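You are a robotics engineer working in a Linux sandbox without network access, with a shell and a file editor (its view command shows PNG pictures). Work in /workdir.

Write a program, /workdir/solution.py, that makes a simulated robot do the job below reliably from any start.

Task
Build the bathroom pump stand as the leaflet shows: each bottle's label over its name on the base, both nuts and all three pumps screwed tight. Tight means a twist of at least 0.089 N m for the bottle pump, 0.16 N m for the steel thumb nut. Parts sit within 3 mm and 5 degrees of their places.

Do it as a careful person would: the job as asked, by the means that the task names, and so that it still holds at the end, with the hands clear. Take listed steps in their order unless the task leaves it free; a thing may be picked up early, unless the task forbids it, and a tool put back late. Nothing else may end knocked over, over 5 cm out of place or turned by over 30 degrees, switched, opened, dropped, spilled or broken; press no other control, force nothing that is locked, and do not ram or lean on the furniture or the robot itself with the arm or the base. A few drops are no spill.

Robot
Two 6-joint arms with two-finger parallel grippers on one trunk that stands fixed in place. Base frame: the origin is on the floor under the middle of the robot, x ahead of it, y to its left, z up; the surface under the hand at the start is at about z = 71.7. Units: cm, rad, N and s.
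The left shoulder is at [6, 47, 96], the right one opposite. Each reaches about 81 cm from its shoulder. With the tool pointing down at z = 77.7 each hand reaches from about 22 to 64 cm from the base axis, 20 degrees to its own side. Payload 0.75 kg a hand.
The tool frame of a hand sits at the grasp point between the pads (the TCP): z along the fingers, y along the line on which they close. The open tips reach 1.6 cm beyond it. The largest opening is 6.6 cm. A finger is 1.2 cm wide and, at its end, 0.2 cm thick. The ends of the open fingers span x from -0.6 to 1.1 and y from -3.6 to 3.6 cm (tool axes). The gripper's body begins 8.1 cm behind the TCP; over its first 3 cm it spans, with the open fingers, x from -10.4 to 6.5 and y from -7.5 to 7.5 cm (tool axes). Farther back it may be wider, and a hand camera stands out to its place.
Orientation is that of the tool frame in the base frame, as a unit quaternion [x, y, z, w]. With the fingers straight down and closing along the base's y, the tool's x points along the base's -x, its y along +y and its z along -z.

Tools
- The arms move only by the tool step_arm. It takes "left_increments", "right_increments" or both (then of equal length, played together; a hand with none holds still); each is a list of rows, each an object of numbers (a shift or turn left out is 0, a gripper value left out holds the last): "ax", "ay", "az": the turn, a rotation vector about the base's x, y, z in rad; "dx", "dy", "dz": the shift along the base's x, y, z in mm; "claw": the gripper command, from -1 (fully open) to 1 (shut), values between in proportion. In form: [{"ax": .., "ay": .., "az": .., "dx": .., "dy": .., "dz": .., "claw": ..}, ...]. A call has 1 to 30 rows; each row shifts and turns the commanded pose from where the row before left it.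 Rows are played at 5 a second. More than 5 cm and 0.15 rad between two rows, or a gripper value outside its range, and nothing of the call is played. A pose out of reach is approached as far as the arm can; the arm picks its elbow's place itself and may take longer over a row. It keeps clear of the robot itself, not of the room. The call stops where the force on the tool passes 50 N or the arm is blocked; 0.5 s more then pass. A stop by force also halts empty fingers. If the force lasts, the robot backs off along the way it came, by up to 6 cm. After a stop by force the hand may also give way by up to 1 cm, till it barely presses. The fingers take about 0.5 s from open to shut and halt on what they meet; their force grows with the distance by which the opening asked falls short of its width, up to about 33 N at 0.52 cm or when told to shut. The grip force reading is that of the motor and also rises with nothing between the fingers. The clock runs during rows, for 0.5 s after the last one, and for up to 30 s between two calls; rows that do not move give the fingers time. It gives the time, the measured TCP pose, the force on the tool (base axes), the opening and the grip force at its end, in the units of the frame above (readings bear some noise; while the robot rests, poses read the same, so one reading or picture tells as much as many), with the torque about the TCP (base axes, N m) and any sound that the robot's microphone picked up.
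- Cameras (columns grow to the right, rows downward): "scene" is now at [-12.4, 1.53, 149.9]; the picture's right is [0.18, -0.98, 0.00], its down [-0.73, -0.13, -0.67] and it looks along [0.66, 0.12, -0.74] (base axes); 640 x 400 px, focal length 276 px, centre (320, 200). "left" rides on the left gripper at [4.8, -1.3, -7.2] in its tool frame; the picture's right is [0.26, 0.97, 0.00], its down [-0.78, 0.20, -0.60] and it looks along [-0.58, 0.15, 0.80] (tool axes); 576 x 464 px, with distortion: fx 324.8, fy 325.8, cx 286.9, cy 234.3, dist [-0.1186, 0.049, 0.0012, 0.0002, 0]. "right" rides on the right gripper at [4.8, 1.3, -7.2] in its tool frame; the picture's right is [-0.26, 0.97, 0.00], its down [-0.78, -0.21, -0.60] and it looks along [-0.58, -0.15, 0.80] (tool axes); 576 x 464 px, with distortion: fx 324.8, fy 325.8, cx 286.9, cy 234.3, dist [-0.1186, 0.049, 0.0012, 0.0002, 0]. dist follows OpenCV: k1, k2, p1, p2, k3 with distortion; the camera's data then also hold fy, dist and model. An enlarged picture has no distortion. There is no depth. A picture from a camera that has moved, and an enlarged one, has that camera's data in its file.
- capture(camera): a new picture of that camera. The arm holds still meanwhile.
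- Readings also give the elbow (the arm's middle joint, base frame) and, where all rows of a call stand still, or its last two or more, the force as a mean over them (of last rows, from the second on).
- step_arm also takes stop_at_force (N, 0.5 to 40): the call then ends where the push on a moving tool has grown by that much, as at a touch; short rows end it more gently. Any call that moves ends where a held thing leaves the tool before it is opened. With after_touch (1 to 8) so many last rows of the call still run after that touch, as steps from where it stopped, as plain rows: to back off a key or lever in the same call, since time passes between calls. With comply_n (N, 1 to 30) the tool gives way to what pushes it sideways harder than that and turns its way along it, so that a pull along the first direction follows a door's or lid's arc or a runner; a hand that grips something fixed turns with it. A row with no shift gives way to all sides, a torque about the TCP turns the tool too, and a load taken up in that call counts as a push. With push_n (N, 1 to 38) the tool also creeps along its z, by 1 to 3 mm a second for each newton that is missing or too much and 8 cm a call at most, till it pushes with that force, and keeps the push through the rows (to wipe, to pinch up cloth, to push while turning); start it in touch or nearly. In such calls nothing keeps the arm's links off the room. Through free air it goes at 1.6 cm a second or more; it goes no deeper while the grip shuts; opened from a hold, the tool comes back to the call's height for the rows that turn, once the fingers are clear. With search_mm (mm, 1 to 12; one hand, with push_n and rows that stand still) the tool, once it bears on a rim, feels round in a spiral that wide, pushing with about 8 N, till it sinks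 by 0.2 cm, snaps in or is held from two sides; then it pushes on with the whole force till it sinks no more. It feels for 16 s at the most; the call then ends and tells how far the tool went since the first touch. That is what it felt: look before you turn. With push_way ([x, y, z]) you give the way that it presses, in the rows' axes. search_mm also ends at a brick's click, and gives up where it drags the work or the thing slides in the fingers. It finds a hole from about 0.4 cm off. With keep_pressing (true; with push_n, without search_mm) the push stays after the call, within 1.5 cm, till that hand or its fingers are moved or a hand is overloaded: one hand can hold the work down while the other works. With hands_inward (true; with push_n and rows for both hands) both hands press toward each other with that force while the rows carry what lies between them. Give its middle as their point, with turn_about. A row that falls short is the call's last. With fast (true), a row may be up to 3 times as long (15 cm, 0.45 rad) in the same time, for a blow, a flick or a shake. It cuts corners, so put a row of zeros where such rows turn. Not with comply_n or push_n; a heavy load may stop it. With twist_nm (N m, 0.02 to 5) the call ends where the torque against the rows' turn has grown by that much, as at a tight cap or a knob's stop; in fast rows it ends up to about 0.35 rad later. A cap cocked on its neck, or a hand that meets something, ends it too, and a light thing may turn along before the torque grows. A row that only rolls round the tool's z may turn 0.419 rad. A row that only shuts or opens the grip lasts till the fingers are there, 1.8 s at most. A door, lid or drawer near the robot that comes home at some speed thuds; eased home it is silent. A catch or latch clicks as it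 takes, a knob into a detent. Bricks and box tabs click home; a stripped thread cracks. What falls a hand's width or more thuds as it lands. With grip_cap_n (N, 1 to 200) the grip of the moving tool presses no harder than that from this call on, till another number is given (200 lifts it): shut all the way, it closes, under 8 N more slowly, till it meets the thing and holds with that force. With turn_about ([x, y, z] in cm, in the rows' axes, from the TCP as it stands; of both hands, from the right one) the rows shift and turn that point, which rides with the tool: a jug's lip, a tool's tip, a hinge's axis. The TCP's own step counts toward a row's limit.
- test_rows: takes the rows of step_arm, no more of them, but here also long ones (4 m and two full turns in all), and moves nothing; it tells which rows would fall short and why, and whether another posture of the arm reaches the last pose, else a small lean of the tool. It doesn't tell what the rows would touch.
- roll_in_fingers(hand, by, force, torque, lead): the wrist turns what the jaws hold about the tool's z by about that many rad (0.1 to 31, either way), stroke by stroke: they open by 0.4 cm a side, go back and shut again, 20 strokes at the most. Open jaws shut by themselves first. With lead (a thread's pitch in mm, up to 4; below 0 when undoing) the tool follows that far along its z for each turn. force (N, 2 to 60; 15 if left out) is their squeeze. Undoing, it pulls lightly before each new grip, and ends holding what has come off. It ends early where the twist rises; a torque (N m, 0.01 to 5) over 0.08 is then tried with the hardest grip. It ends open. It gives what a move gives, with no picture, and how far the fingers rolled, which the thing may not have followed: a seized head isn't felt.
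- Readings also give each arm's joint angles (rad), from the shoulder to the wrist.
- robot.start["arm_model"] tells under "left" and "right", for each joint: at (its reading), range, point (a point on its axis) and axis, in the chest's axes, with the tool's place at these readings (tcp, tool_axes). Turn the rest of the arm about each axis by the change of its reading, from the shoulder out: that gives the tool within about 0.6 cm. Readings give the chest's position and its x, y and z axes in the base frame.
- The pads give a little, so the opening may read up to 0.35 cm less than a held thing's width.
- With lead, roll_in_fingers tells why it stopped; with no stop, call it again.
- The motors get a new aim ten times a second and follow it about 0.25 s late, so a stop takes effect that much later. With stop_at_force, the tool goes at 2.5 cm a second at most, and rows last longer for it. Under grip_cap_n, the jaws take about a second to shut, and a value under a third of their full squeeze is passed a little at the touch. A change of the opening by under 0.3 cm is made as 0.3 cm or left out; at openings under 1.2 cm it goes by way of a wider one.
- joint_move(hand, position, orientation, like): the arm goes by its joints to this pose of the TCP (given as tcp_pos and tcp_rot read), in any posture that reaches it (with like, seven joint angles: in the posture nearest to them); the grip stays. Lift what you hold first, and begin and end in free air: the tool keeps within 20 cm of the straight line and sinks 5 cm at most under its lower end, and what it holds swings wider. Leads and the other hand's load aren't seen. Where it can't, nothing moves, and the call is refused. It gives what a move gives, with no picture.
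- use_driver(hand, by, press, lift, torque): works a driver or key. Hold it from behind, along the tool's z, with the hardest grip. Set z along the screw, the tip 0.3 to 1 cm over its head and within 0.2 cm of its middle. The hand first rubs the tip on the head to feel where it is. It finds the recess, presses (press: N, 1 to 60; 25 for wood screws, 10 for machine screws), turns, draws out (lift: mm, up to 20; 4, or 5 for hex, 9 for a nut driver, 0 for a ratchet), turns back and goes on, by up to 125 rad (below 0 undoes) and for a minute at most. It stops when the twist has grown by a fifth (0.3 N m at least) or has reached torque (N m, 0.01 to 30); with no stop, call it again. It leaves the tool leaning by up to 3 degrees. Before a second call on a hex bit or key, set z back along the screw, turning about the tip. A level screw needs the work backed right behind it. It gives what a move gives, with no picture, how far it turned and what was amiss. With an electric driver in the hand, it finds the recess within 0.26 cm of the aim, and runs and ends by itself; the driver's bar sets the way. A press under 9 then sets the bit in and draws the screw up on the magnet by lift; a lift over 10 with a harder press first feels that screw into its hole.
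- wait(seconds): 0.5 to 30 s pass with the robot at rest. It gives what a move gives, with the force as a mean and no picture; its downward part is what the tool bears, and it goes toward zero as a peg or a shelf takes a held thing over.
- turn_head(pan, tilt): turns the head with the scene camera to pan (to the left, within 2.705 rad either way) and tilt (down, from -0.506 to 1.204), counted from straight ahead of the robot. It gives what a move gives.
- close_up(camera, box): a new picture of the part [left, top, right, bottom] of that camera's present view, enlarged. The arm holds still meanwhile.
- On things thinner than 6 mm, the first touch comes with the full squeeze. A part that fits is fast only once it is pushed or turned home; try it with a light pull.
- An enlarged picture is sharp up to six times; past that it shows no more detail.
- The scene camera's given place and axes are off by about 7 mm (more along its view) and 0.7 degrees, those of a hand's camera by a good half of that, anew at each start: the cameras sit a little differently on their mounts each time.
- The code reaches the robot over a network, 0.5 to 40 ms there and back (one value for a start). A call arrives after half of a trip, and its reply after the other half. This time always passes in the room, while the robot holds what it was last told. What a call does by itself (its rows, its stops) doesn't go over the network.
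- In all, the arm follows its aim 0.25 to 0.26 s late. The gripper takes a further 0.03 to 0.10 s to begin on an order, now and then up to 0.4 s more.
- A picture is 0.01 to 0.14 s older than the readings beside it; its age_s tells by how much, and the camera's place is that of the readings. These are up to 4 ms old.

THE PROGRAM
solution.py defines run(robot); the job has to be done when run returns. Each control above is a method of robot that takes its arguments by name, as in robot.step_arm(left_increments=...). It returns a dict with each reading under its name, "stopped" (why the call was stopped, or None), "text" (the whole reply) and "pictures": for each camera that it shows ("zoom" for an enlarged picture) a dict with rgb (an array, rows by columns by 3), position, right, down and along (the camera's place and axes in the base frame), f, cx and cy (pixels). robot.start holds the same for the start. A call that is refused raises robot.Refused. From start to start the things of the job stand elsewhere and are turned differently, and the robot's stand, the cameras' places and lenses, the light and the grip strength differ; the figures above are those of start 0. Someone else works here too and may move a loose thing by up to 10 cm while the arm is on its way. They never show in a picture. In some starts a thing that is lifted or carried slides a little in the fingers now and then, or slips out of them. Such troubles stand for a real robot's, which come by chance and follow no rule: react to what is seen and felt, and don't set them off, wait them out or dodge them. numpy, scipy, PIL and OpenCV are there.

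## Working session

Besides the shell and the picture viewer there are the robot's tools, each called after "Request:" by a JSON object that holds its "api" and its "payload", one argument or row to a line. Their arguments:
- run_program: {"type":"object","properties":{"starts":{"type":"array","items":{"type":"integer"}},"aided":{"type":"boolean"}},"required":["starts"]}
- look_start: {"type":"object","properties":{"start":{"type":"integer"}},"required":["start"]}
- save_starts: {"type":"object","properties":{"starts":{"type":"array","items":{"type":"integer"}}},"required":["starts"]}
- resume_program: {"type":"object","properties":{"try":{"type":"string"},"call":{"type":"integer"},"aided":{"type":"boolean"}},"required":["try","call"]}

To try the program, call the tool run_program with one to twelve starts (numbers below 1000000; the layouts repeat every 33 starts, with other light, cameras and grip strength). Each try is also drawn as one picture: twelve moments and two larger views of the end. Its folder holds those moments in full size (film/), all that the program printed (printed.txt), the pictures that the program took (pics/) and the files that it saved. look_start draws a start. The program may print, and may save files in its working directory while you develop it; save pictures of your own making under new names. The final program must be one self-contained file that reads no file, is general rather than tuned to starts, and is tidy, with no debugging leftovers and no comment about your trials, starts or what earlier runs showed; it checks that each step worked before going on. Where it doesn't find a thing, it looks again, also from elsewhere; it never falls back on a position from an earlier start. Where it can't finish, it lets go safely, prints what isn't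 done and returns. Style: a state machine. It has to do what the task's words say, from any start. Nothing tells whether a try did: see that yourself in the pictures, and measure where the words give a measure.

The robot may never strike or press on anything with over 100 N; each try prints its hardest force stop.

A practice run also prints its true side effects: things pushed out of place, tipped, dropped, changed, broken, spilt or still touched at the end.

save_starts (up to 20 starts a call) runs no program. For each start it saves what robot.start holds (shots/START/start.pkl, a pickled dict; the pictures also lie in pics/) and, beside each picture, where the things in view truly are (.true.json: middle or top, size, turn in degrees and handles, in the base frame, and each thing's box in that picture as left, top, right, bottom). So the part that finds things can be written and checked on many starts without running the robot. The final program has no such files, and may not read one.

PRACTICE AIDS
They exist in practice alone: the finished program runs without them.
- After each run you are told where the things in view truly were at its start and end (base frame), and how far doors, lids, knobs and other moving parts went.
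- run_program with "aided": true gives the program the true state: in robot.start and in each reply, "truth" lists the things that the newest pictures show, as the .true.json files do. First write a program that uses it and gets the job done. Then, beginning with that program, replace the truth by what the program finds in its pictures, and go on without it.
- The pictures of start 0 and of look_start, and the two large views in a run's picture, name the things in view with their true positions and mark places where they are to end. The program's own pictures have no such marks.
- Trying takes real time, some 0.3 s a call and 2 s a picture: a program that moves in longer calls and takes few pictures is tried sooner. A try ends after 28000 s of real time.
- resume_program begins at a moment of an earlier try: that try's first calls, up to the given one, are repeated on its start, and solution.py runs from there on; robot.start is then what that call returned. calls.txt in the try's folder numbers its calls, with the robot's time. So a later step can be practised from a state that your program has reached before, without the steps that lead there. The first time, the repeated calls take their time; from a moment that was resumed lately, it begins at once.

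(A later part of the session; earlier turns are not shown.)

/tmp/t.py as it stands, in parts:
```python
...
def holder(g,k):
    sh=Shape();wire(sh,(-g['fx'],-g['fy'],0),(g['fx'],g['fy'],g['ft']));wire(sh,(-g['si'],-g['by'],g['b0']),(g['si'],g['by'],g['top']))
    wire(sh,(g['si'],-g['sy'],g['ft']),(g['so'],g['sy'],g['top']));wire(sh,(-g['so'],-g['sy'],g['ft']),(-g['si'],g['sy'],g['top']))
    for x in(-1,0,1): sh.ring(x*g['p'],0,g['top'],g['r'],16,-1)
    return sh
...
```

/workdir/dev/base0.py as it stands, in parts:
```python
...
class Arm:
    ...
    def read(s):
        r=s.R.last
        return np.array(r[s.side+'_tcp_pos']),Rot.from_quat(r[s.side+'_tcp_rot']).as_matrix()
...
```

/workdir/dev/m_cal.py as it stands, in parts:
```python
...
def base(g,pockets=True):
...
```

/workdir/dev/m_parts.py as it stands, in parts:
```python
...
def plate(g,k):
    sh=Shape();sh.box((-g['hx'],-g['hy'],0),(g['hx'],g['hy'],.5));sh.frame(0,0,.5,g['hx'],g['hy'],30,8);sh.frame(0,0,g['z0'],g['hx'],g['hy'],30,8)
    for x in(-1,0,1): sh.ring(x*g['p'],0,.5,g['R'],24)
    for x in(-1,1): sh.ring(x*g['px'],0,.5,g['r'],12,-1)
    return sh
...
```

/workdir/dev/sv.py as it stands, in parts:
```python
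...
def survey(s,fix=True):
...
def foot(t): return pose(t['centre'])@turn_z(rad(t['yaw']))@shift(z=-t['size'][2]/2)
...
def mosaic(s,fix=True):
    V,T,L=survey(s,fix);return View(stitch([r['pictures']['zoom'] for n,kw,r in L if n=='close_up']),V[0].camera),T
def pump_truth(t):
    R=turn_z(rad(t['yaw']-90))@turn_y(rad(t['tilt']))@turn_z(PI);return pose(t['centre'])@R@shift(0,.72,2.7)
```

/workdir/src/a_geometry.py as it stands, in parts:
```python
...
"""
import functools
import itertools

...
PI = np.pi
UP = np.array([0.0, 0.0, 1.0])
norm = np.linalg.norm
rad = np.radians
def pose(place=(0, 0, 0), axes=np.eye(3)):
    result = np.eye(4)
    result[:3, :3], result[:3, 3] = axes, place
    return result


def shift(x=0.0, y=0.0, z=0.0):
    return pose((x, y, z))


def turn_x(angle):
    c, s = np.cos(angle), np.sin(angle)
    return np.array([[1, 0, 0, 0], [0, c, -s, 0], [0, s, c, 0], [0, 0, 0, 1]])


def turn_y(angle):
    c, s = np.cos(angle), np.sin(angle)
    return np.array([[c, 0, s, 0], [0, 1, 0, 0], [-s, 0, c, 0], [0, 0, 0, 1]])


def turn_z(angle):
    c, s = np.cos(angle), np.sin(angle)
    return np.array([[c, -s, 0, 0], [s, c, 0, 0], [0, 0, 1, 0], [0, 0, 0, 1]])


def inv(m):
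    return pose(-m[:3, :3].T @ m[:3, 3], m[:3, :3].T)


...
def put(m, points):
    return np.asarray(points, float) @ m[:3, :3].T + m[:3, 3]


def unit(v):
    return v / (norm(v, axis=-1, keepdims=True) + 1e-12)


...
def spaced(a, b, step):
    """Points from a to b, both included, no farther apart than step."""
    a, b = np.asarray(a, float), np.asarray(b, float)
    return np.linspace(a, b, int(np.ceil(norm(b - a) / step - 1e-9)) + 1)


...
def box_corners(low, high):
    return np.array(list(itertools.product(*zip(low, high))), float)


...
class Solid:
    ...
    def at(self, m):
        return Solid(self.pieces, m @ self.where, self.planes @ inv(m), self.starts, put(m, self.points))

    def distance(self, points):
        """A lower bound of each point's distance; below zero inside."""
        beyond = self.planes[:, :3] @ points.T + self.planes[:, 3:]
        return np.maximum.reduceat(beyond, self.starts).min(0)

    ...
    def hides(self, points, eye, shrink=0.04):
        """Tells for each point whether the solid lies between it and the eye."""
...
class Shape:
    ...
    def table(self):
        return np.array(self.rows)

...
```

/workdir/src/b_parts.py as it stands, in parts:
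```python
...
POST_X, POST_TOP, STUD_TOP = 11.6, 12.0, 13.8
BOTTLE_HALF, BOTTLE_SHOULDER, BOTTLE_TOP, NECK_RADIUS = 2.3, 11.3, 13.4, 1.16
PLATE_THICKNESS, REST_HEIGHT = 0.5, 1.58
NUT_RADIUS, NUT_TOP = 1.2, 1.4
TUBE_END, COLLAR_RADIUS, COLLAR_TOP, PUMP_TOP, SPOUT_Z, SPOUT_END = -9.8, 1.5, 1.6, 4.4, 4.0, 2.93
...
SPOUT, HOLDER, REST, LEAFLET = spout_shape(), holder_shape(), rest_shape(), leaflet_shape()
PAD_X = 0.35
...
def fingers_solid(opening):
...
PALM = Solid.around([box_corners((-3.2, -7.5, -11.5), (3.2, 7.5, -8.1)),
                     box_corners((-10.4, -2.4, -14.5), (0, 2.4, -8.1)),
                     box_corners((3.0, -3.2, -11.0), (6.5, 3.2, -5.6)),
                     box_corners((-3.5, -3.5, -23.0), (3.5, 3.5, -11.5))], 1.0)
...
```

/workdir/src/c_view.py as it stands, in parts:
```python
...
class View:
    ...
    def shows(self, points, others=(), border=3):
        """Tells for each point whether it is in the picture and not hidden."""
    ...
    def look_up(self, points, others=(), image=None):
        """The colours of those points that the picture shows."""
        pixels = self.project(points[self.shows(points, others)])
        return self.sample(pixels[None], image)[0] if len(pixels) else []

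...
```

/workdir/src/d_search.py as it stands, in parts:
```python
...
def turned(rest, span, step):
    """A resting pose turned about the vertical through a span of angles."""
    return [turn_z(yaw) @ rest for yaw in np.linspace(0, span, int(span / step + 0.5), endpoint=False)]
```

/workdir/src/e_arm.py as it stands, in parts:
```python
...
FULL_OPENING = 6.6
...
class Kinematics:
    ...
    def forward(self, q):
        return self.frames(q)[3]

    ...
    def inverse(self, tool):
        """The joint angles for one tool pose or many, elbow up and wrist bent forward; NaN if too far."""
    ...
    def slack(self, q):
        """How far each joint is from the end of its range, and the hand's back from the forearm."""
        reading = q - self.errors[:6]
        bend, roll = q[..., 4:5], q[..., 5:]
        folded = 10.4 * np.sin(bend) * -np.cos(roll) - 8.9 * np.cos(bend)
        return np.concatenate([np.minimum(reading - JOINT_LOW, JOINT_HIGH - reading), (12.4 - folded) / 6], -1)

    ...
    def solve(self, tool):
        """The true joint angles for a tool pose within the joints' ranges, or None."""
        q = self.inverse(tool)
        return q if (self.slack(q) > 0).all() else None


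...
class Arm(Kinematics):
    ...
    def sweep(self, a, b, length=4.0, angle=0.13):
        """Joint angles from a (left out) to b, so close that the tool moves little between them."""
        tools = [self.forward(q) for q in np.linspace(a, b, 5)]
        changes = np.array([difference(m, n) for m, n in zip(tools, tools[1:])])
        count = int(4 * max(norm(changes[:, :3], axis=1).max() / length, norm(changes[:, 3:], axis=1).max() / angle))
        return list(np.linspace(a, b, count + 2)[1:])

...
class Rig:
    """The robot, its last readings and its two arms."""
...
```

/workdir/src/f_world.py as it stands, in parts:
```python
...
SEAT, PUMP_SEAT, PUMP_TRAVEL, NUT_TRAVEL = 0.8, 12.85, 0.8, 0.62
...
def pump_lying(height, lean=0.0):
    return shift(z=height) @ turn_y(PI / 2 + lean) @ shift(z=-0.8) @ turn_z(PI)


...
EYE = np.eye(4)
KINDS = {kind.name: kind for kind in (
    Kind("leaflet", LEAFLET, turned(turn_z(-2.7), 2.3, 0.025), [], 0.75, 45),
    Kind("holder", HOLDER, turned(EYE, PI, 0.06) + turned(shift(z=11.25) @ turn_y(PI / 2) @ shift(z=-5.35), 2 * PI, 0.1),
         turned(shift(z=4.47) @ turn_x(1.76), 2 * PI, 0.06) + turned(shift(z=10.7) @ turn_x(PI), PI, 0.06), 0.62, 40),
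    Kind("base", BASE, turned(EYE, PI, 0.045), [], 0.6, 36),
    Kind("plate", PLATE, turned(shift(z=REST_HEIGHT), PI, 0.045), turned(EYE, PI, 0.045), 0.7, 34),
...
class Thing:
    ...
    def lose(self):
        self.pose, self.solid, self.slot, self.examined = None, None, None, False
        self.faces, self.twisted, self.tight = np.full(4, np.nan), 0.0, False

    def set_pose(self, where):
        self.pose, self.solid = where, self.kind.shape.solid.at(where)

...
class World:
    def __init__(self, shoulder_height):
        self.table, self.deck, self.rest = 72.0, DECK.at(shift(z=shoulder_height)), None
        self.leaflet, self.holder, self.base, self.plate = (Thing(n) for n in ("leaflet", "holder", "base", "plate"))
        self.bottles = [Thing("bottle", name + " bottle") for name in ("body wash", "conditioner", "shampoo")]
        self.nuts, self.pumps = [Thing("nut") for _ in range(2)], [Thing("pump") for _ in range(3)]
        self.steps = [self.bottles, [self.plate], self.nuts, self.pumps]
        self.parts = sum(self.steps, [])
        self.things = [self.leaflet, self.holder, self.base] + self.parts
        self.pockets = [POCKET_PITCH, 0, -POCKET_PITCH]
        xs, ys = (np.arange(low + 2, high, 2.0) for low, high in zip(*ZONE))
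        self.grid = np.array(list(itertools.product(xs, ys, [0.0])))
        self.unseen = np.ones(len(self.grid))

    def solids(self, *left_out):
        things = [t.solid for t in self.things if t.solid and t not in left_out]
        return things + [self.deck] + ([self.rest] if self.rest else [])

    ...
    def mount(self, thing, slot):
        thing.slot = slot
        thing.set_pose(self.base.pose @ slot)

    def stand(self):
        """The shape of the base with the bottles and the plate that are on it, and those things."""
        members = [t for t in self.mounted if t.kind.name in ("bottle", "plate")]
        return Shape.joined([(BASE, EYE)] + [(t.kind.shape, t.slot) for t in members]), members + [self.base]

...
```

```bash
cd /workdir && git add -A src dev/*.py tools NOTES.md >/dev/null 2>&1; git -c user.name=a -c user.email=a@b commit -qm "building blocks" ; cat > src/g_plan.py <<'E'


# ---------------------------------------------------------------------------------------------
# Planning grasps and ways
# ---------------------------------------------------------------------------------------------

FREE, TIGHT = 2.0, 0.15
PARK = np.array([-0.9, -0.6, 2.05, 0.0, 1.7, 0.0])
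HAND_CORNERS = np.c_[np.vstack([box_corners((-0.15, -0.9, 1.0), (0.87, 0.9, 1.6)), PALM.corners]), np.ones(40)]
# How far a thing is lifted straight up to come free of the stand.
DRAW = {"bottle": 3.0, "plate": 3.2, "nut": 1.6, "pump": 11.3}

# A grasp is the tool's pose in the thing's frame, and the thing's width between the pads.
Grasp = collections.namedtuple("Grasp", "tool width cost")
Load = collections.namedtuple("Load", "thing grasp")
# A visit takes or leaves a thing at a pose. Its two ways are shifts that lead out to free air.
Visit = collections.namedtuple("Visit", "arm grasp where slot opening empty_way loaded_way cost")


def pinches(point, width, depth, closings, leans, cost=0.0, pad=PAD_X):
    """Grasps round a point, closing across the thing's z and leaning about the line of closing."""
    return [Grasp(pose(point) @ turn_z(2 * PI * k / closings) @ turn_y(PI + lean) @ shift(-pad, 0, -depth),
                  width, cost + 0.8 * abs(lean))
            for k in range(closings) for lean in sorted({s * rad(a) for a in leans for s in (-1, 1)})]


@functools.lru_cache(None)
def grasps_of(name):
    """The grasps of a kind of thing in which the fingers touch it with their pads alone."""
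    if name == "bottle":
        found = (pinches((0, 0, 10.2), 2 * BOTTLE_HALF, 0.7, 4, (0, 20, 45, 65, 90))
                 + pinches((0, 0, 12.6), 2 * NECK_RADIUS, 1.0, 24, (0, 20, 40, 55), 0.6))
    elif name == "plate":
        found = [grasp for x in (0, -3.1, 3.1, -6, 6)
                 for grasp in pinches((x, 0, 0.25), 4.8, 1.1, 2, (0, 15, 30, 45), 0.35 * abs(x))
                 + pinches((x, 0, 0.4), 4.8, 1.35, 2, (0,), 2 + 0.35 * abs(x))]
    elif name == "nut":
        found = (pinches((0, 0, 0.9), 2 * NUT_RADIUS, 1.0, 24, (0,), pad=0)
                 + pinches((0, 0, 0.95), 2 * NUT_RADIUS, 1.1, 24, (20, 40, 55), 0.3))
    else:
        found = pinches((0, 0, 0.8), 2 * COLLAR_RADIUS, 1.0, 24, (30, 45, 60, 75, 90, 110, 130))
        for z, width, cost in ((-1.25, 1.12, 2), (-4.5, 0.44, 4), (-8, 0.44, 5)):
            found += pinches((0, 0, z), width, 1.0, 12, (50, 70, 90, 110, 130), cost)
        found += [Grasp(turn @ shift(1.15, 0, 0.8) @ turn_y(-PI / 2) @ turn_z(s * PI / 2) @ shift(-PAD_X, 0, -1.2),
                        COLLAR_TOP, 3.5) for turn in turned(EYE, 2 * PI, PI / 12) for s in (-1, 1)]
    body = KINDS[name].shape.solid
    return [g for g in found if fingers_solid(round(g.width + 0.5, 1)).at(g.tool).gap(body, 0.3) > 0.12]


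class Planner:
    def __init__(self, arms, world):
        self.arms, self.world = arms, world

    def room(self, arm, q, opening, obstacles, limit=FREE, load=None, floor=None):
        """The least room round the hand, the forearm and the load, up to a limit."""
        parts = list(zip(arm.parts(q, opening), (0, 0.6, 0.8)))
        if load:
            parts.append((load.thing.kind.shape.solid.at(arm.forward(q) @ inv(load.grasp.tool)), 0))
        for part, margin in parts:
            height = part.low[2] - margin - (self.world.table if floor is None else floor)
            limit = min(limit, height if height < TIGHT else max(1, height - 1))
            for obstacle in obstacles:
                limit = min(limit, part.gap(obstacle, max(limit, 0) + margin) - margin)
        return limit

    def _way(self, arm, tool, opening, obstacles, lift, direction, floor, least, carried=None):
        """Leads the hand up by lift and on in a direction till it is free; gives the corners and the room.

        carried is the solid in the hand, with the gap that it has to keep from each obstacle.
        """
        first = spaced((0, 0, 0), UP * lift, 0.4 if lift < 1.5 else 1.2)
        offsets = np.vstack([first, first[-1] + np.outer((0.5, 1, 1.6, 2.3, *np.arange(3, 24, 1.3)), direction)])
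        joints = arm.inverse(np.array([pose(offset) @ tool for offset in offsets]))
        usable = np.isfinite(arm.strain(joints)) & (np.abs(np.diff(joints, axis=0, prepend=joints[:1])).max(1) < 0.4)
        tightest = FREE
        for step, (offset, q) in enumerate(zip(offsets, joints)):
            room = self.room(arm, q, opening, obstacles, floor=floor) if usable[step] else -np.inf
            if room < least:
                return None
            tightest = min(tightest, room)
            if carried and (step >= len(first) or lift < 1.5):
                solid = carried[0].at(pose(offset))
                gaps = np.array([solid.gap(obstacle, FREE) for obstacle in obstacles])
                if (gaps < carried[1]).any():
                    return None
                room = min(room, gaps.min(), solid.low[2] - floor - 1)
            if room >= FREE and step >= len(first):
                return [first[-1], offset] if lift else [offset], tightest, norm(offset)
        return None

    def _best_way(self, arm, tool, *arguments, directions, **options):
        best = None
        for extra, direction in directions:
            if best is None or extra < best[1] - 0.3:
                found = self._way(arm, tool, *arguments, direction=direction, **options)
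                if found:
                    cost = extra + 3 * max(0, 1 - found[1]) ** 2 + 0.02 * found[2]
                    best = (found[0], cost) if best is None or cost < best[1] else best
        return best

    @staticmethod
    def _directions(arm, tool, loaded):
        """The directions in which a hand may leave, each with a cost."""
        back, home = -tool[:3, 2], unit((arm.shoulder - tool[:3, 3]) * (1, 1, 0))
        result = [(0, UP), (0.3, back)] if loaded else [(0, back), (0.3, UP)]
        result = result[:1] if back[2] > 0.99 else result
        result.append((0.5, unit(UP + 0.5 * home)))
        if loaded:
            level = [turn_z(angle)[:3, :3] @ home for angle in rad([0, 30, -30, 60, -60, 90, -90, 135, -135, 180])]
            result += [(0.8, way) for way in level] + [(1.0, unit(way + 0.7 * UP)) for way in level]
        return result

    def visit(self, arm, thing, grasp, where, slot=None, bold=False):
        """How the arm gets to and from the thing at this pose, or None. Bold, it may nudge small parts."""
        tool, solid = where @ grasp.tool, thing.kind.shape.solid.at(where)
        small = [t for t in self.world.nuts + self.world.pumps if bold and t.slot is None]
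        others, floor = self.world.solids(thing, *small), min(self.world.table, solid.low[2])
        q, least = arm.inverse(tool), 0 if bold else TIGHT
        openings = [min(FULL_OPENING, grasp.width + play) for play in (2.2, 1.4, 0.8)]
        rooms = [self.room(arm, q, opening, others + [solid], floor=floor) for opening in openings]
        if max(rooms) < least:
            return None
        opening = openings[int(np.argmax(rooms))]
        empty = self._best_way(arm, tool, opening, others + [solid], 0, floor=floor, least=least,
                               directions=self._directions(arm, tool, False))
        if not empty:
            return None
        if slot is not None or self.world.on_stand(where):
            lift, gaps = DRAW[thing.kind.name], 0.6
        else:
            lift, gaps = 0.8, np.array([solid.gap(other, 0.5) for other in others]) - (0.3 if bold else 0.06)
        loaded = self._best_way(arm, tool, grasp.width, others, lift, floor=floor, least=least, carried=(solid, gaps),
                                directions=self._directions(arm, tool, True))
        return loaded and Visit(arm, grasp, where, slot, opening, empty[0], loaded[0], empty[1] + loaded[1])

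    def _costs(self, poses, grasps, lift):
        """For each pose, and each grasp by each arm, the strain of being there and a little above."""
        tools, costs = np.array([g.tool for g in grasps]), np.array([g.cost for g in grasps])
        result = np.full((len(poses), len(self.arms), len(grasps)), np.inf)
        for row, where in zip(result, poses):
            placed = where @ tools
            fits = (placed[:, 2] @ HAND_CORNERS.T).min(1) > self.world.table - 0.3
            both = np.array([placed[fits], shift(z=lift) @ placed[fits]])
            for cells, arm in zip(row, self.arms):
                cells[fits] = arm.strain(arm.inverse(both)).max(0) + costs[fits]
        return result.reshape(len(poses), -1)

    def route(self, thing, holder=None, aside=False, bold=False):
        """The first two visits of the easiest way to bring a thing to its slot, or None.

        It may be put down and taken anew twice on its way. holder is the arm that already
        holds it; with aside it only has to get to a free place on the table.
        """
        grasps = grasps_of(thing.kind.name) + ([holder.load.grasp] if holder else [])
        hands = list(itertools.product(self.arms, grasps))
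        slots, extra = self.world.slots(thing)
        poses = [[thing.pose], None, [self.world.base.pose @ slot for slot in slots]]
        start = self._costs(poses[0], grasps, 0.8)
        if holder:
            start[0] = [0 if arm is holder and grasp is holder.load.grasp else np.inf for arm, grasp in hands]
        costs = [start, None, self._costs(poses[2], grasps, DRAW[thing.kind.name] + 1) + np.c_[extra]]
        known = {(0, 0, k): None for k in range(len(hands))} if holder else {}
        for stops in (1,) if aside else (0, 1, 2):
            if stops == 1:
                poses[1], extra = self.world.spots(thing)
                if not poses[1]:
                    return None
                costs[1] = self._costs(poses[1], grasps, 3.0) + np.c_[extra]
            stages = [0] + [1] * stops + [2] * (not aside)
            for _ in range(500):
                chain = cheapest_chain([costs[stage] for stage in stages])
                if not chain:
                    break
                keys = [(stages[layer], row, k) for layer, row, k in chain]
                fresh = [key for key in sorted(keys, key=lambda key: key[0] == 1) if key not in known]
                if not fresh:
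                    return known[keys[0]], known[keys[1]]
                stage, row, k = fresh[0]
                visit = self.visit(hands[k][0], thing, hands[k][1], poses[stage][row],
                                   slots[row] if stage == 2 else None, bold and stage == 0)
                known[fresh[0]] = visit
                costs[stage][row, k] += visit.cost if visit else np.inf
        return None

    def escape(self, arm):
        """A way from where the hand is to free air that gets no tighter, as shifts, or None."""
        tool, load = arm.tool, arm.load
        others = self.world.solids(load and load.thing)
        least = min(TIGHT, self.room(arm, arm.q, arm.opening, others) - 0.15)
        lift, carried = 0, None
        if load:
            where = tool @ inv(load.grasp.tool)
            solid = load.thing.kind.shape.solid.at(where)
            if self.world.on_stand(where):
                lift = max(0, self.world.slots(load.thing)[0][0][2, 3] + DRAW[load.thing.kind.name]
                           + self.world.base.pose[2, 3] - where[2, 3])
            carried = solid, np.array([solid.gap(other, 0.5) for other in others]) - 0.2
        found = self._best_way(arm, tool, arm.opening, others, lift, floor=self.world.table, least=least,
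                               carried=carried, directions=self._directions(arm, tool, True))
        return found and found[0]

    def travel(self, arm, goal, margin=4.0):
        """Joint angles, from the arm's own to the goal, between which it can glide, or None."""
        obstacles, opening = self.world.solids(arm.load and arm.load.thing), arm.opening
        ends = [arm.q, goal]
        places = [arm.forward(q)[:3, 3] for q in ends]
        rooms = [self.room(arm, q, opening, obstacles, margin, arm.load) - 0.4 for q in ends]

        def roomy(q):
            place = arm.forward(q)[:3, 3]
            need = min(margin, *(room + 0.12 * norm(place - end) for room, end in zip(rooms, places)))
            return self.room(arm, q, opening, obstacles, need, arm.load) >= need

        vias = [arm.solve(shift(z=z) @ arm.forward(q)) for q in ends for z in (4, 10)]
        for q, share in itertools.product(ends + [np.mean(ends, 0)], (0.2, 0.5, 1)):
            vias.append(q + share * (np.array([0, -0.45, 1.7, 0, 0, 0]) - q) * (0, 1, 1, 0, 0, 0))
        vias += [np.r_[q[0], -0.45, 1.7, 0, 1.5, q[5] / 2] for q in ends]
        nodes = ends + [q for q in vias if q is not None and (arm.slack(q) > 0).all() and roomy(q)]

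        @functools.lru_cache(None)
        def open_between(a, b):
            path = arm.sweep(nodes[a], nodes[b], 2.0, 0.12)[:-1]
            return all((arm.slack(q) > -0.05).all() and roomy(q) for k in (0, 2, 1, 3) for q in path[k::4])

        def length(path):
            return sum(0.3 + norm((nodes[a] - nodes[b]) * (1.5, 1.5, 1, 0.6, 0.6, 0.5)) for a, b in zip(path, path[1:]))

        paths = [(0, *middle, 1) for n in (0, 1, 2) for middle in itertools.permutations(range(2, len(nodes)), n)]
        for path in sorted(paths, key=length):
            if all(open_between(a, b) for a, b in zip(path, path[1:])):
                return [nodes[k] for k in path]
        return None

    def stroke(self, thing, height, closings, width, rise):
        """The best grip from above for turning a mounted thing: a visit, and how far it turns back and forth."""
        angles, options = np.arange(-59, 60) * 0.1, []
        swings = np.array([thing.pose @ turn_z(-angle) for angle in angles])
        for arm, closing, lean in itertools.product(self.arms, closings, rad([0, -7, 7, -14, 14, -22, 22])):
            grasp = Grasp(shift(z=height - 1) @ turn_z(closing) @ turn_y(PI + lean) @ shift(z=-1), width, 0)
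            joints = arm.inverse(swings @ grasp.tool)
            strain = np.maximum(arm.strain(joints), arm.strain(arm.inverse(shift(z=rise) @ swings @ grasp.tool)))
            if np.isfinite(strain[59]):
                barred = ~np.isfinite(strain) | ~(np.abs(joints - joints[59])[:, 5] < np.abs(angles) + 0.5)
                back, forth = (0.1 * (np.argmax(np.r_[side, True]) - 1) for side in (barred[59::-1], barred[59:]))
                cost = 25 * abs(lean) - forth + strain[59 + int(5 * forth)] + 0.5 * norm(arm.q[:3] - joints[59, :3])
                options += [(cost, arm, grasp, back, forth)] if forth > 0.45 else []
        others = self.world.solids()
        for _, arm, grasp, back, forth in sorted(options, key=lambda option: option[0])[:12]:
            ends = [thing.pose @ turn_z(-angle) @ grasp.tool for angle in (0, forth)]
            ways = [self._best_way(arm, tool, width + 1.4, others, 0, floor=self.world.table, least=least,
                                   directions=self._directions(arm, tool, False)) for tool, least in zip(ends, (TIGHT, -9))]
            if all(ways):
                return Visit(arm, grasp, thing.pose, thing.slot, width + 1.4, ways[0][0], None, 0), back, forth
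        return None

    def viewpoint(self, arm, points, distance, others, wish, margin=3.0):
        """Joint angles from which the hand's camera sees these points well, or None.

        wish gives a cost for each direction toward the camera and each posture.
        """
        middle = points.mean(0)
        sights = np.array([pose(middle) @ turn_z(azimuth) @ turn_y(PI + tilt) @ shift(z=-distance * farther)
                           for farther in (1, 1.3, 1.7) for tilt in rad([14, 30, 46, 60, 70])
                           for azimuth in np.arange(12) * PI / 6 + 6 * tilt])
        eyes = sights[:, :3, 3]
        rolls = np.array([roll @ turn_x(-0.31) @ inv(arm.camera_mount) for roll in turned(EYE, 2 * PI, PI / 8)])
        joints = arm.inverse(sights[:, None] @ rolls)
        moves = np.abs(joints - arm.q) @ (0.3, 0.3, 0.3, 0.15, 0.15, 0.12)
        costs = (0.5 * arm.strain(joints) + np.nan_to_num(moves + wish(unit(eyes - middle)[:, None], joints))
                 + 2.5 * (norm(eyes - middle, axis=1, keepdims=True) / distance - 1))
        obstacles, tested = self.world.solids(), set()
        for _ in range(600):
            row, column = np.unravel_index(costs.argmin(), costs.shape)
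            if costs[row, column] > 30:
                break
            if row not in tested:
                tested.add(row)
                hidden = np.any([solid.hides(points, eyes[row]) for solid in others], 0).mean()
                costs[row] += 6 * hidden if hidden < 0.85 else np.inf
            elif self.room(arm, joints[row, column], arm.opening, obstacles, margin) < margin:
                costs[row, column] = np.inf
            else:
                return joints[row, column]
        return None


def cheapest_chain(tables):
    """Picks a row in each table of costs, and a column that each table shares with the next.

    Gives (table, row, column) for both ends of each such link, or None if every chain is barred.
    """
    totals, links = np.zeros(len(tables[0])), []
    for before, after in zip(tables, tables[1:]):
        leaving = totals[:, None] + before
        arriving = leaving.min(0) + after
        totals = arriving.min(1)
        links.append((leaving.argmin(0), arriving.argmin(1)))
    row, chain = totals.argmin(), []
    if not np.isfinite(totals[row]):
        return None
    for layer, (sources, columns) in reversed(list(enumerate(links))):
        column = columns[row]
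        chain = [(layer, sources[column], column), (layer + 1, row, column)] + chain
        row = sources[column]
    return chain
E
python3 - <<'E'
import re
p='/workdir/src/a_geometry.py';s=open(p).read();s=s.replace("import functools\n","import collections\nimport enum\nimport functools\n");open(p,'w').write(s)
p='/workdir/src/f_world.py';s=open(p).read()
s=s.replace("        self.unseen = np.ones(len(self.grid))\n","        self.unseen, self.bare = np.ones(len(self.grid)), np.zeros(len(self.grid), bool)\n")
s+='''
    def on_stand(self, where):
        """Tells whether a thing at this pose stands in the base or sits on it."""
        x, y, z = put(inv(self.base.pose), where[:3, 3])
        return abs(x) < POST_X + 1 and abs(y) < 1 and z > 0.3 and where[2, 2] > 0.95

    def spots(self, thing):
        """The poses on bare table in which this thing may be put down, with a cost for each."""
        rest = pump_lying(COLLAR_RADIUS) @ shift(z=2) if thing in self.pumps else EYE
        body, others = thing.kind.shape.solid, self.solids(thing)
        turns = turned(rest, 2 * PI, 2 * PI if thing in self.nuts else PI / 6)
        outlines = [body.at(turn).points[::12] for turn in turns]
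        bare = self.bare.reshape(len(np.unique(self.grid[:, 0])), -1)
        bare = cv2.erode(bare.astype(np.uint8), np.ones((3, 3)))
        poses, costs = [], []
        for x, y in itertools.product(np.arange(25, 56, 4), np.arange(-44, 50, 4)):
            for turn, outline in zip(turns, outlines):
                points = outline + (x, y, self.table)
                cells = np.round((points - self.grid[0])[:, :2] / 2).astype(int)
                if (cells >= 0).all() and (cells < bare.shape).all() and bare[tuple(cells.T)].all():
                    near = [o for o in others if (points.max(0) > o.low - 6).all() and (points.min(0) < o.high + 6).all()]
                    gap = min([6] + [other.distance(points).min() for other in near])
                    if gap > 2.5:
                        poses.append(shift(x, y, self.table) @ turn)
                        costs.append(0.3 * (6 - gap) + 0.015 * norm(poses[-1][:3, 3] - self.base.pose[:3, 3]))
        return poses, costs
'''
open(p,'w').write(s)
E
cat > dev/tw.py <<'E'
__name__='x';exec(open('/workdir/dev/sv.py').read())
class FR:
    def __init__(s,st): s.start=st
def truth_world(s):
    V,T,L=survey(s);rig=Rig(FR(L[0][2]));rig.reply=[r for n,kw,r in L if 'left_tcp_pos' in r][-1];W=World(rig.arms[0].shoulder[2]);B=foot(T['base'][0]);W.table=B[2,3];W.base.set_pose(B)
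    for t,k in((W.leaflet,'leaf'),(W.plate,'pl')):
        if k in T: t.set_pose(foot(T[k][0]))
    W.rest=REST.solid.at(W.plate.pose@shift(z=-REST_HEIGHT))
    def tilted(t,h): return pose(t['centre'])@turn_z(rad(t['yaw']))@turn_y(rad(t['tilt']))@shift(z=-h/2)
    t=T['hold'][0];W.holder.set_pose(tilted(t,10.7))
    for b,k in zip(W.bottles,('bw','co','sh')): b.set_pose(tilted(T[k][0],13.4))
    for b,t in zip(W.nuts,T['nut']): b.set_pose(foot(t))
    for b,t in zip(W.pumps,T['pu']): b.set_pose(pump_truth(t))
    v=mosaic(s)[0];P=W.grid+(0,0,W.table);sh=v.shows(P,W.solids());c=v.look_up(P,W.solids());g=c/c.sum(1,keepdims=True)
    mid=norm(P[sh]-B[:3,3],axis=1)<25;W.bare[sh]=norm(g-np.median(g[mid],0),axis=1)<.025
    for t in W.parts:
        if t.solid: W.bare|=t.solid.distance(P+(0,0,.5))<3
    return rig,W,Planner(rig.arms,W),T
def desc(v):
    if v is None: return '-'
    z=(v.where@v.grasp.tool)[:3,2];return f"{v.arm.side[0]} w{v.grasp.width:.1f} t{np.degrees(np.arccos(-z[2])):.0f} o{v.opening-v.grasp.width:.1f} c{v.cost:.1f}"+('' if v.slot is not None else f" @{v.where[0,3]:.0f},{v.where[1,3]:.0f}")
E
cat > dev/p_1.py <<'E'
exec(open('/workdir/dev/tw.py').read())
print({k:len(grasps_of(k)) for k in DRAW})
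for s in map(int,sys.argv[1:]):
    rig,W,P,T=truth_world(s);print('start',s,'bare',W.bare.sum())
    for group in W.steps:
        todo=[t for t in group if t.pose is not None];stuck=[]
        while todo:
            c=sorted([t for t in todo if t not in stuck],key=lambda t:norm(t.pose[:3,3]-W.base.pose[:3,3]))
            if not c: print('  STUCK',[(t.name,t.pose[:3,3].round()) for t in todo]);
            if not c:
                for t in todo: t.lose()
                break
            t=c[0];t0=time.time();r=P.route(t);dt=time.time()-t0
            if not r: stuck.append(t);print(f'   no route {t.name} {t.pose[:2,3].round()} {dt:.1f}s');continue
            stuck=[];t.moves+=1
            if dt>2 or r[1].slot is None or r[0].cost>2.5 or r[1].cost>2.5 or '-v' in os.environ.get('V',''): print(f'   {t.name}: {desc(r[0])} -> {desc(r[1])} {dt:.1f}s')
            if r[1].slot is None and t.moves<4: t.set_pose(r[1].where);continue
            if r[1].slot is None: print('  LOOP');todo.remove(t);continue
            W.mount(t,r[1].slot);todo.remove(t)
            if t.kind.name in('nut','pump'):
                t0=time.time();k=P.stroke(t,*((1.9,np.arange(24)*PI/12,2.4,0) if t.kind.name=='nut' else(2.4,[PI/2,-PI/2],3.,1.6)))
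                lean=k and np.degrees(np.arccos(-k[0].grasp.tool[2,2]))
                if not k or lean>1: print('   stroke',t.name,k and(desc(k[0]),k[1:]),round(time.time()-t0,1))
                if t.kind.name=='pump': W.mount(t,shift(t.slot[0,3],0,PUMP_SEAT))
E
export OMP_NUM_THREADS=1; V=-v timeout 500 python3 dev/p_1.py 0 1
```

```text
{'bottle': 204, 'plate': 80, 'nut': 168, 'pump': 650}
start 0 bare 1408
   no route shampoo bottle [28. 34.] 3.4s
   no route conditioner bottle [38. 40.] 3.4s
   no route body wash bottle [48. 54.] 3.3s
  STUCK [('body wash bottle', array([48., 54., 72.])), ('conditioner bottle', array([38., 40., 72.])), ('shampoo bottle', array([28., 34., 72.]))]
   no route plate [46. 12.] 0.9s
  STUCK [('plate', array([46., 12., 73.]))]
   no route nut [ 30. -32.] 1.5s
   no route nut [ 47. -41.] 1.4s
  STUCK [('nut', array([ 47., -41.,  72.])), ('nut', array([ 30., -32.,  72.]))]
   no route pump [ 37. -12.] 1.2s
   no route pump [57. -9.] 0.4s
   no route pump [ 56. -23.] 0.4s
  STUCK [('pump', array([ 56., -23.,  74.])), ('pump', array([57., -9., 73.])), ('pump', array([ 37., -12.,  73.]))]
start 1 bare 1385
   no route conditioner bottle [38. 15.] 3.9s
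   no route body wash bottle [33. 36.] 3.2s
   no route shampoo bottle [50. 47.] 3.1s
  STUCK [('body wash bottle', array([33., 36., 71.])), ('conditioner bottle', array([38., 15., 71.])), ('shampoo bottle', array([50., 47., 71.]))]
   no route plate [47.  3.] 0.5s
  STUCK [('plate', array([47.,  3., 73.]))]
   no route nut [ 30. -21.] 0.6s
   no route nut [ 53. -13.] 0.1s
  STUCK [('nut', array([ 53., -13.,  71.])), ('nut', array([ 30., -21.,  71.]))]
   no route pump [34. -3.] 1.1s
   no route pump [25. -4.] 1.0s
   no route pump [ 32. -20.] 1.4s
  STUCK [('pump', array([ 32., -20.,  73.])), ('pump', array([34., -3., 72.])), ('pump', array([25., -4., 72.]))]bash: git: command not found
```

```bash
cd /workdir && python3 - <<'E'
p='/workdir/src/g_plan.py';s=open(p).read()
s=s.replace("limit = min(limit, part.gap(obstacle, max(limit, 0) + margin) - margin)","limit = min(limit, part.gap(obstacle, max(limit, 0) + margin + 0.01) - margin)")
open(p,'w').write(s)
E
export OMP_NUM_THREADS=1; V=-v timeout 500 python3 dev/p_1.py 0 1
```

```text
{'bottle': 204, 'plate': 80, 'nut': 168, 'pump': 650}
start 0 bare 1408
   shampoo bottle: l w4.6 t0 o2.0 c0.2 @28,34 -> l w4.6 t0 o2.0 c0.2 0.1s
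   conditioner bottle: l w4.6 t0 o2.0 c0.2 @38,40 -> l w4.6 t0 o2.0 c0.4 0.1s
   body wash bottle: l w4.6 t0 o2.0 c0.2 @48,54 -> l w4.6 t0 o2.0 c0.4 0.1s
   plate: l w4.8 t0 o1.8 c0.2 @46,12 -> l w4.8 t0 o1.8 c1.6 4.8s
   nut: r w2.4 t0 o2.2 c0.1 @30,-32 -> r w2.4 t0 o2.2 c0.2 3.0s
   nut: r w2.4 t40 o2.2 c0.1 @47,-41 -> r w2.4 t40 o2.2 c0.5 2.4s
   no route pump [ 37. -12.] 91.5s
   no route pump [57. -9.] 0.5s
   no route pump [ 56. -23.] 0.5s
  STUCK [('pump', array([ 56., -23.,  74.])), ('pump', array([57., -9., 73.])), ('pump', array([ 37., -12.,  73.]))]
start 1 bare 1385
   conditioner bottle: l w4.6 t0 o2.0 c0.2 @38,15 -> l w4.6 t0 o2.0 c0.2 0.1s
   body wash bottle: l w4.6 t0 o2.0 c0.2 @33,36 -> l w4.6 t0 o2.0 c0.4 0.1s
   shampoo bottle: l w4.6 t0 o2.0 c0.2 @50,47 -> l w4.6 t0 o2.0 c0.4 0.1s
   plate: l w4.8 t15 o1.8 c0.2 @47,3 -> l w4.8 t15 o1.8 c1.7 3.2s
   no route nut [ 30. -21.] 1.1s
   no route nut [ 53. -13.] 0.1s
  STUCK [('nut', array([ 53., -13.,  71.])), ('nut', array([ 30., -21.,  71.]))]
   pump: r w3.0 t30 o2.2 c0.5 @34,-3 -> r w3.0 t60 o2.2 c1.5 11.4s
   no route pump [25. -4.] 62.2s
   no route pump [ 32. -20.] 63.6s
  STUCK [('pump', array([ 32., -20.,  73.])), ('pump', array([25., -4., 72.]))]
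```

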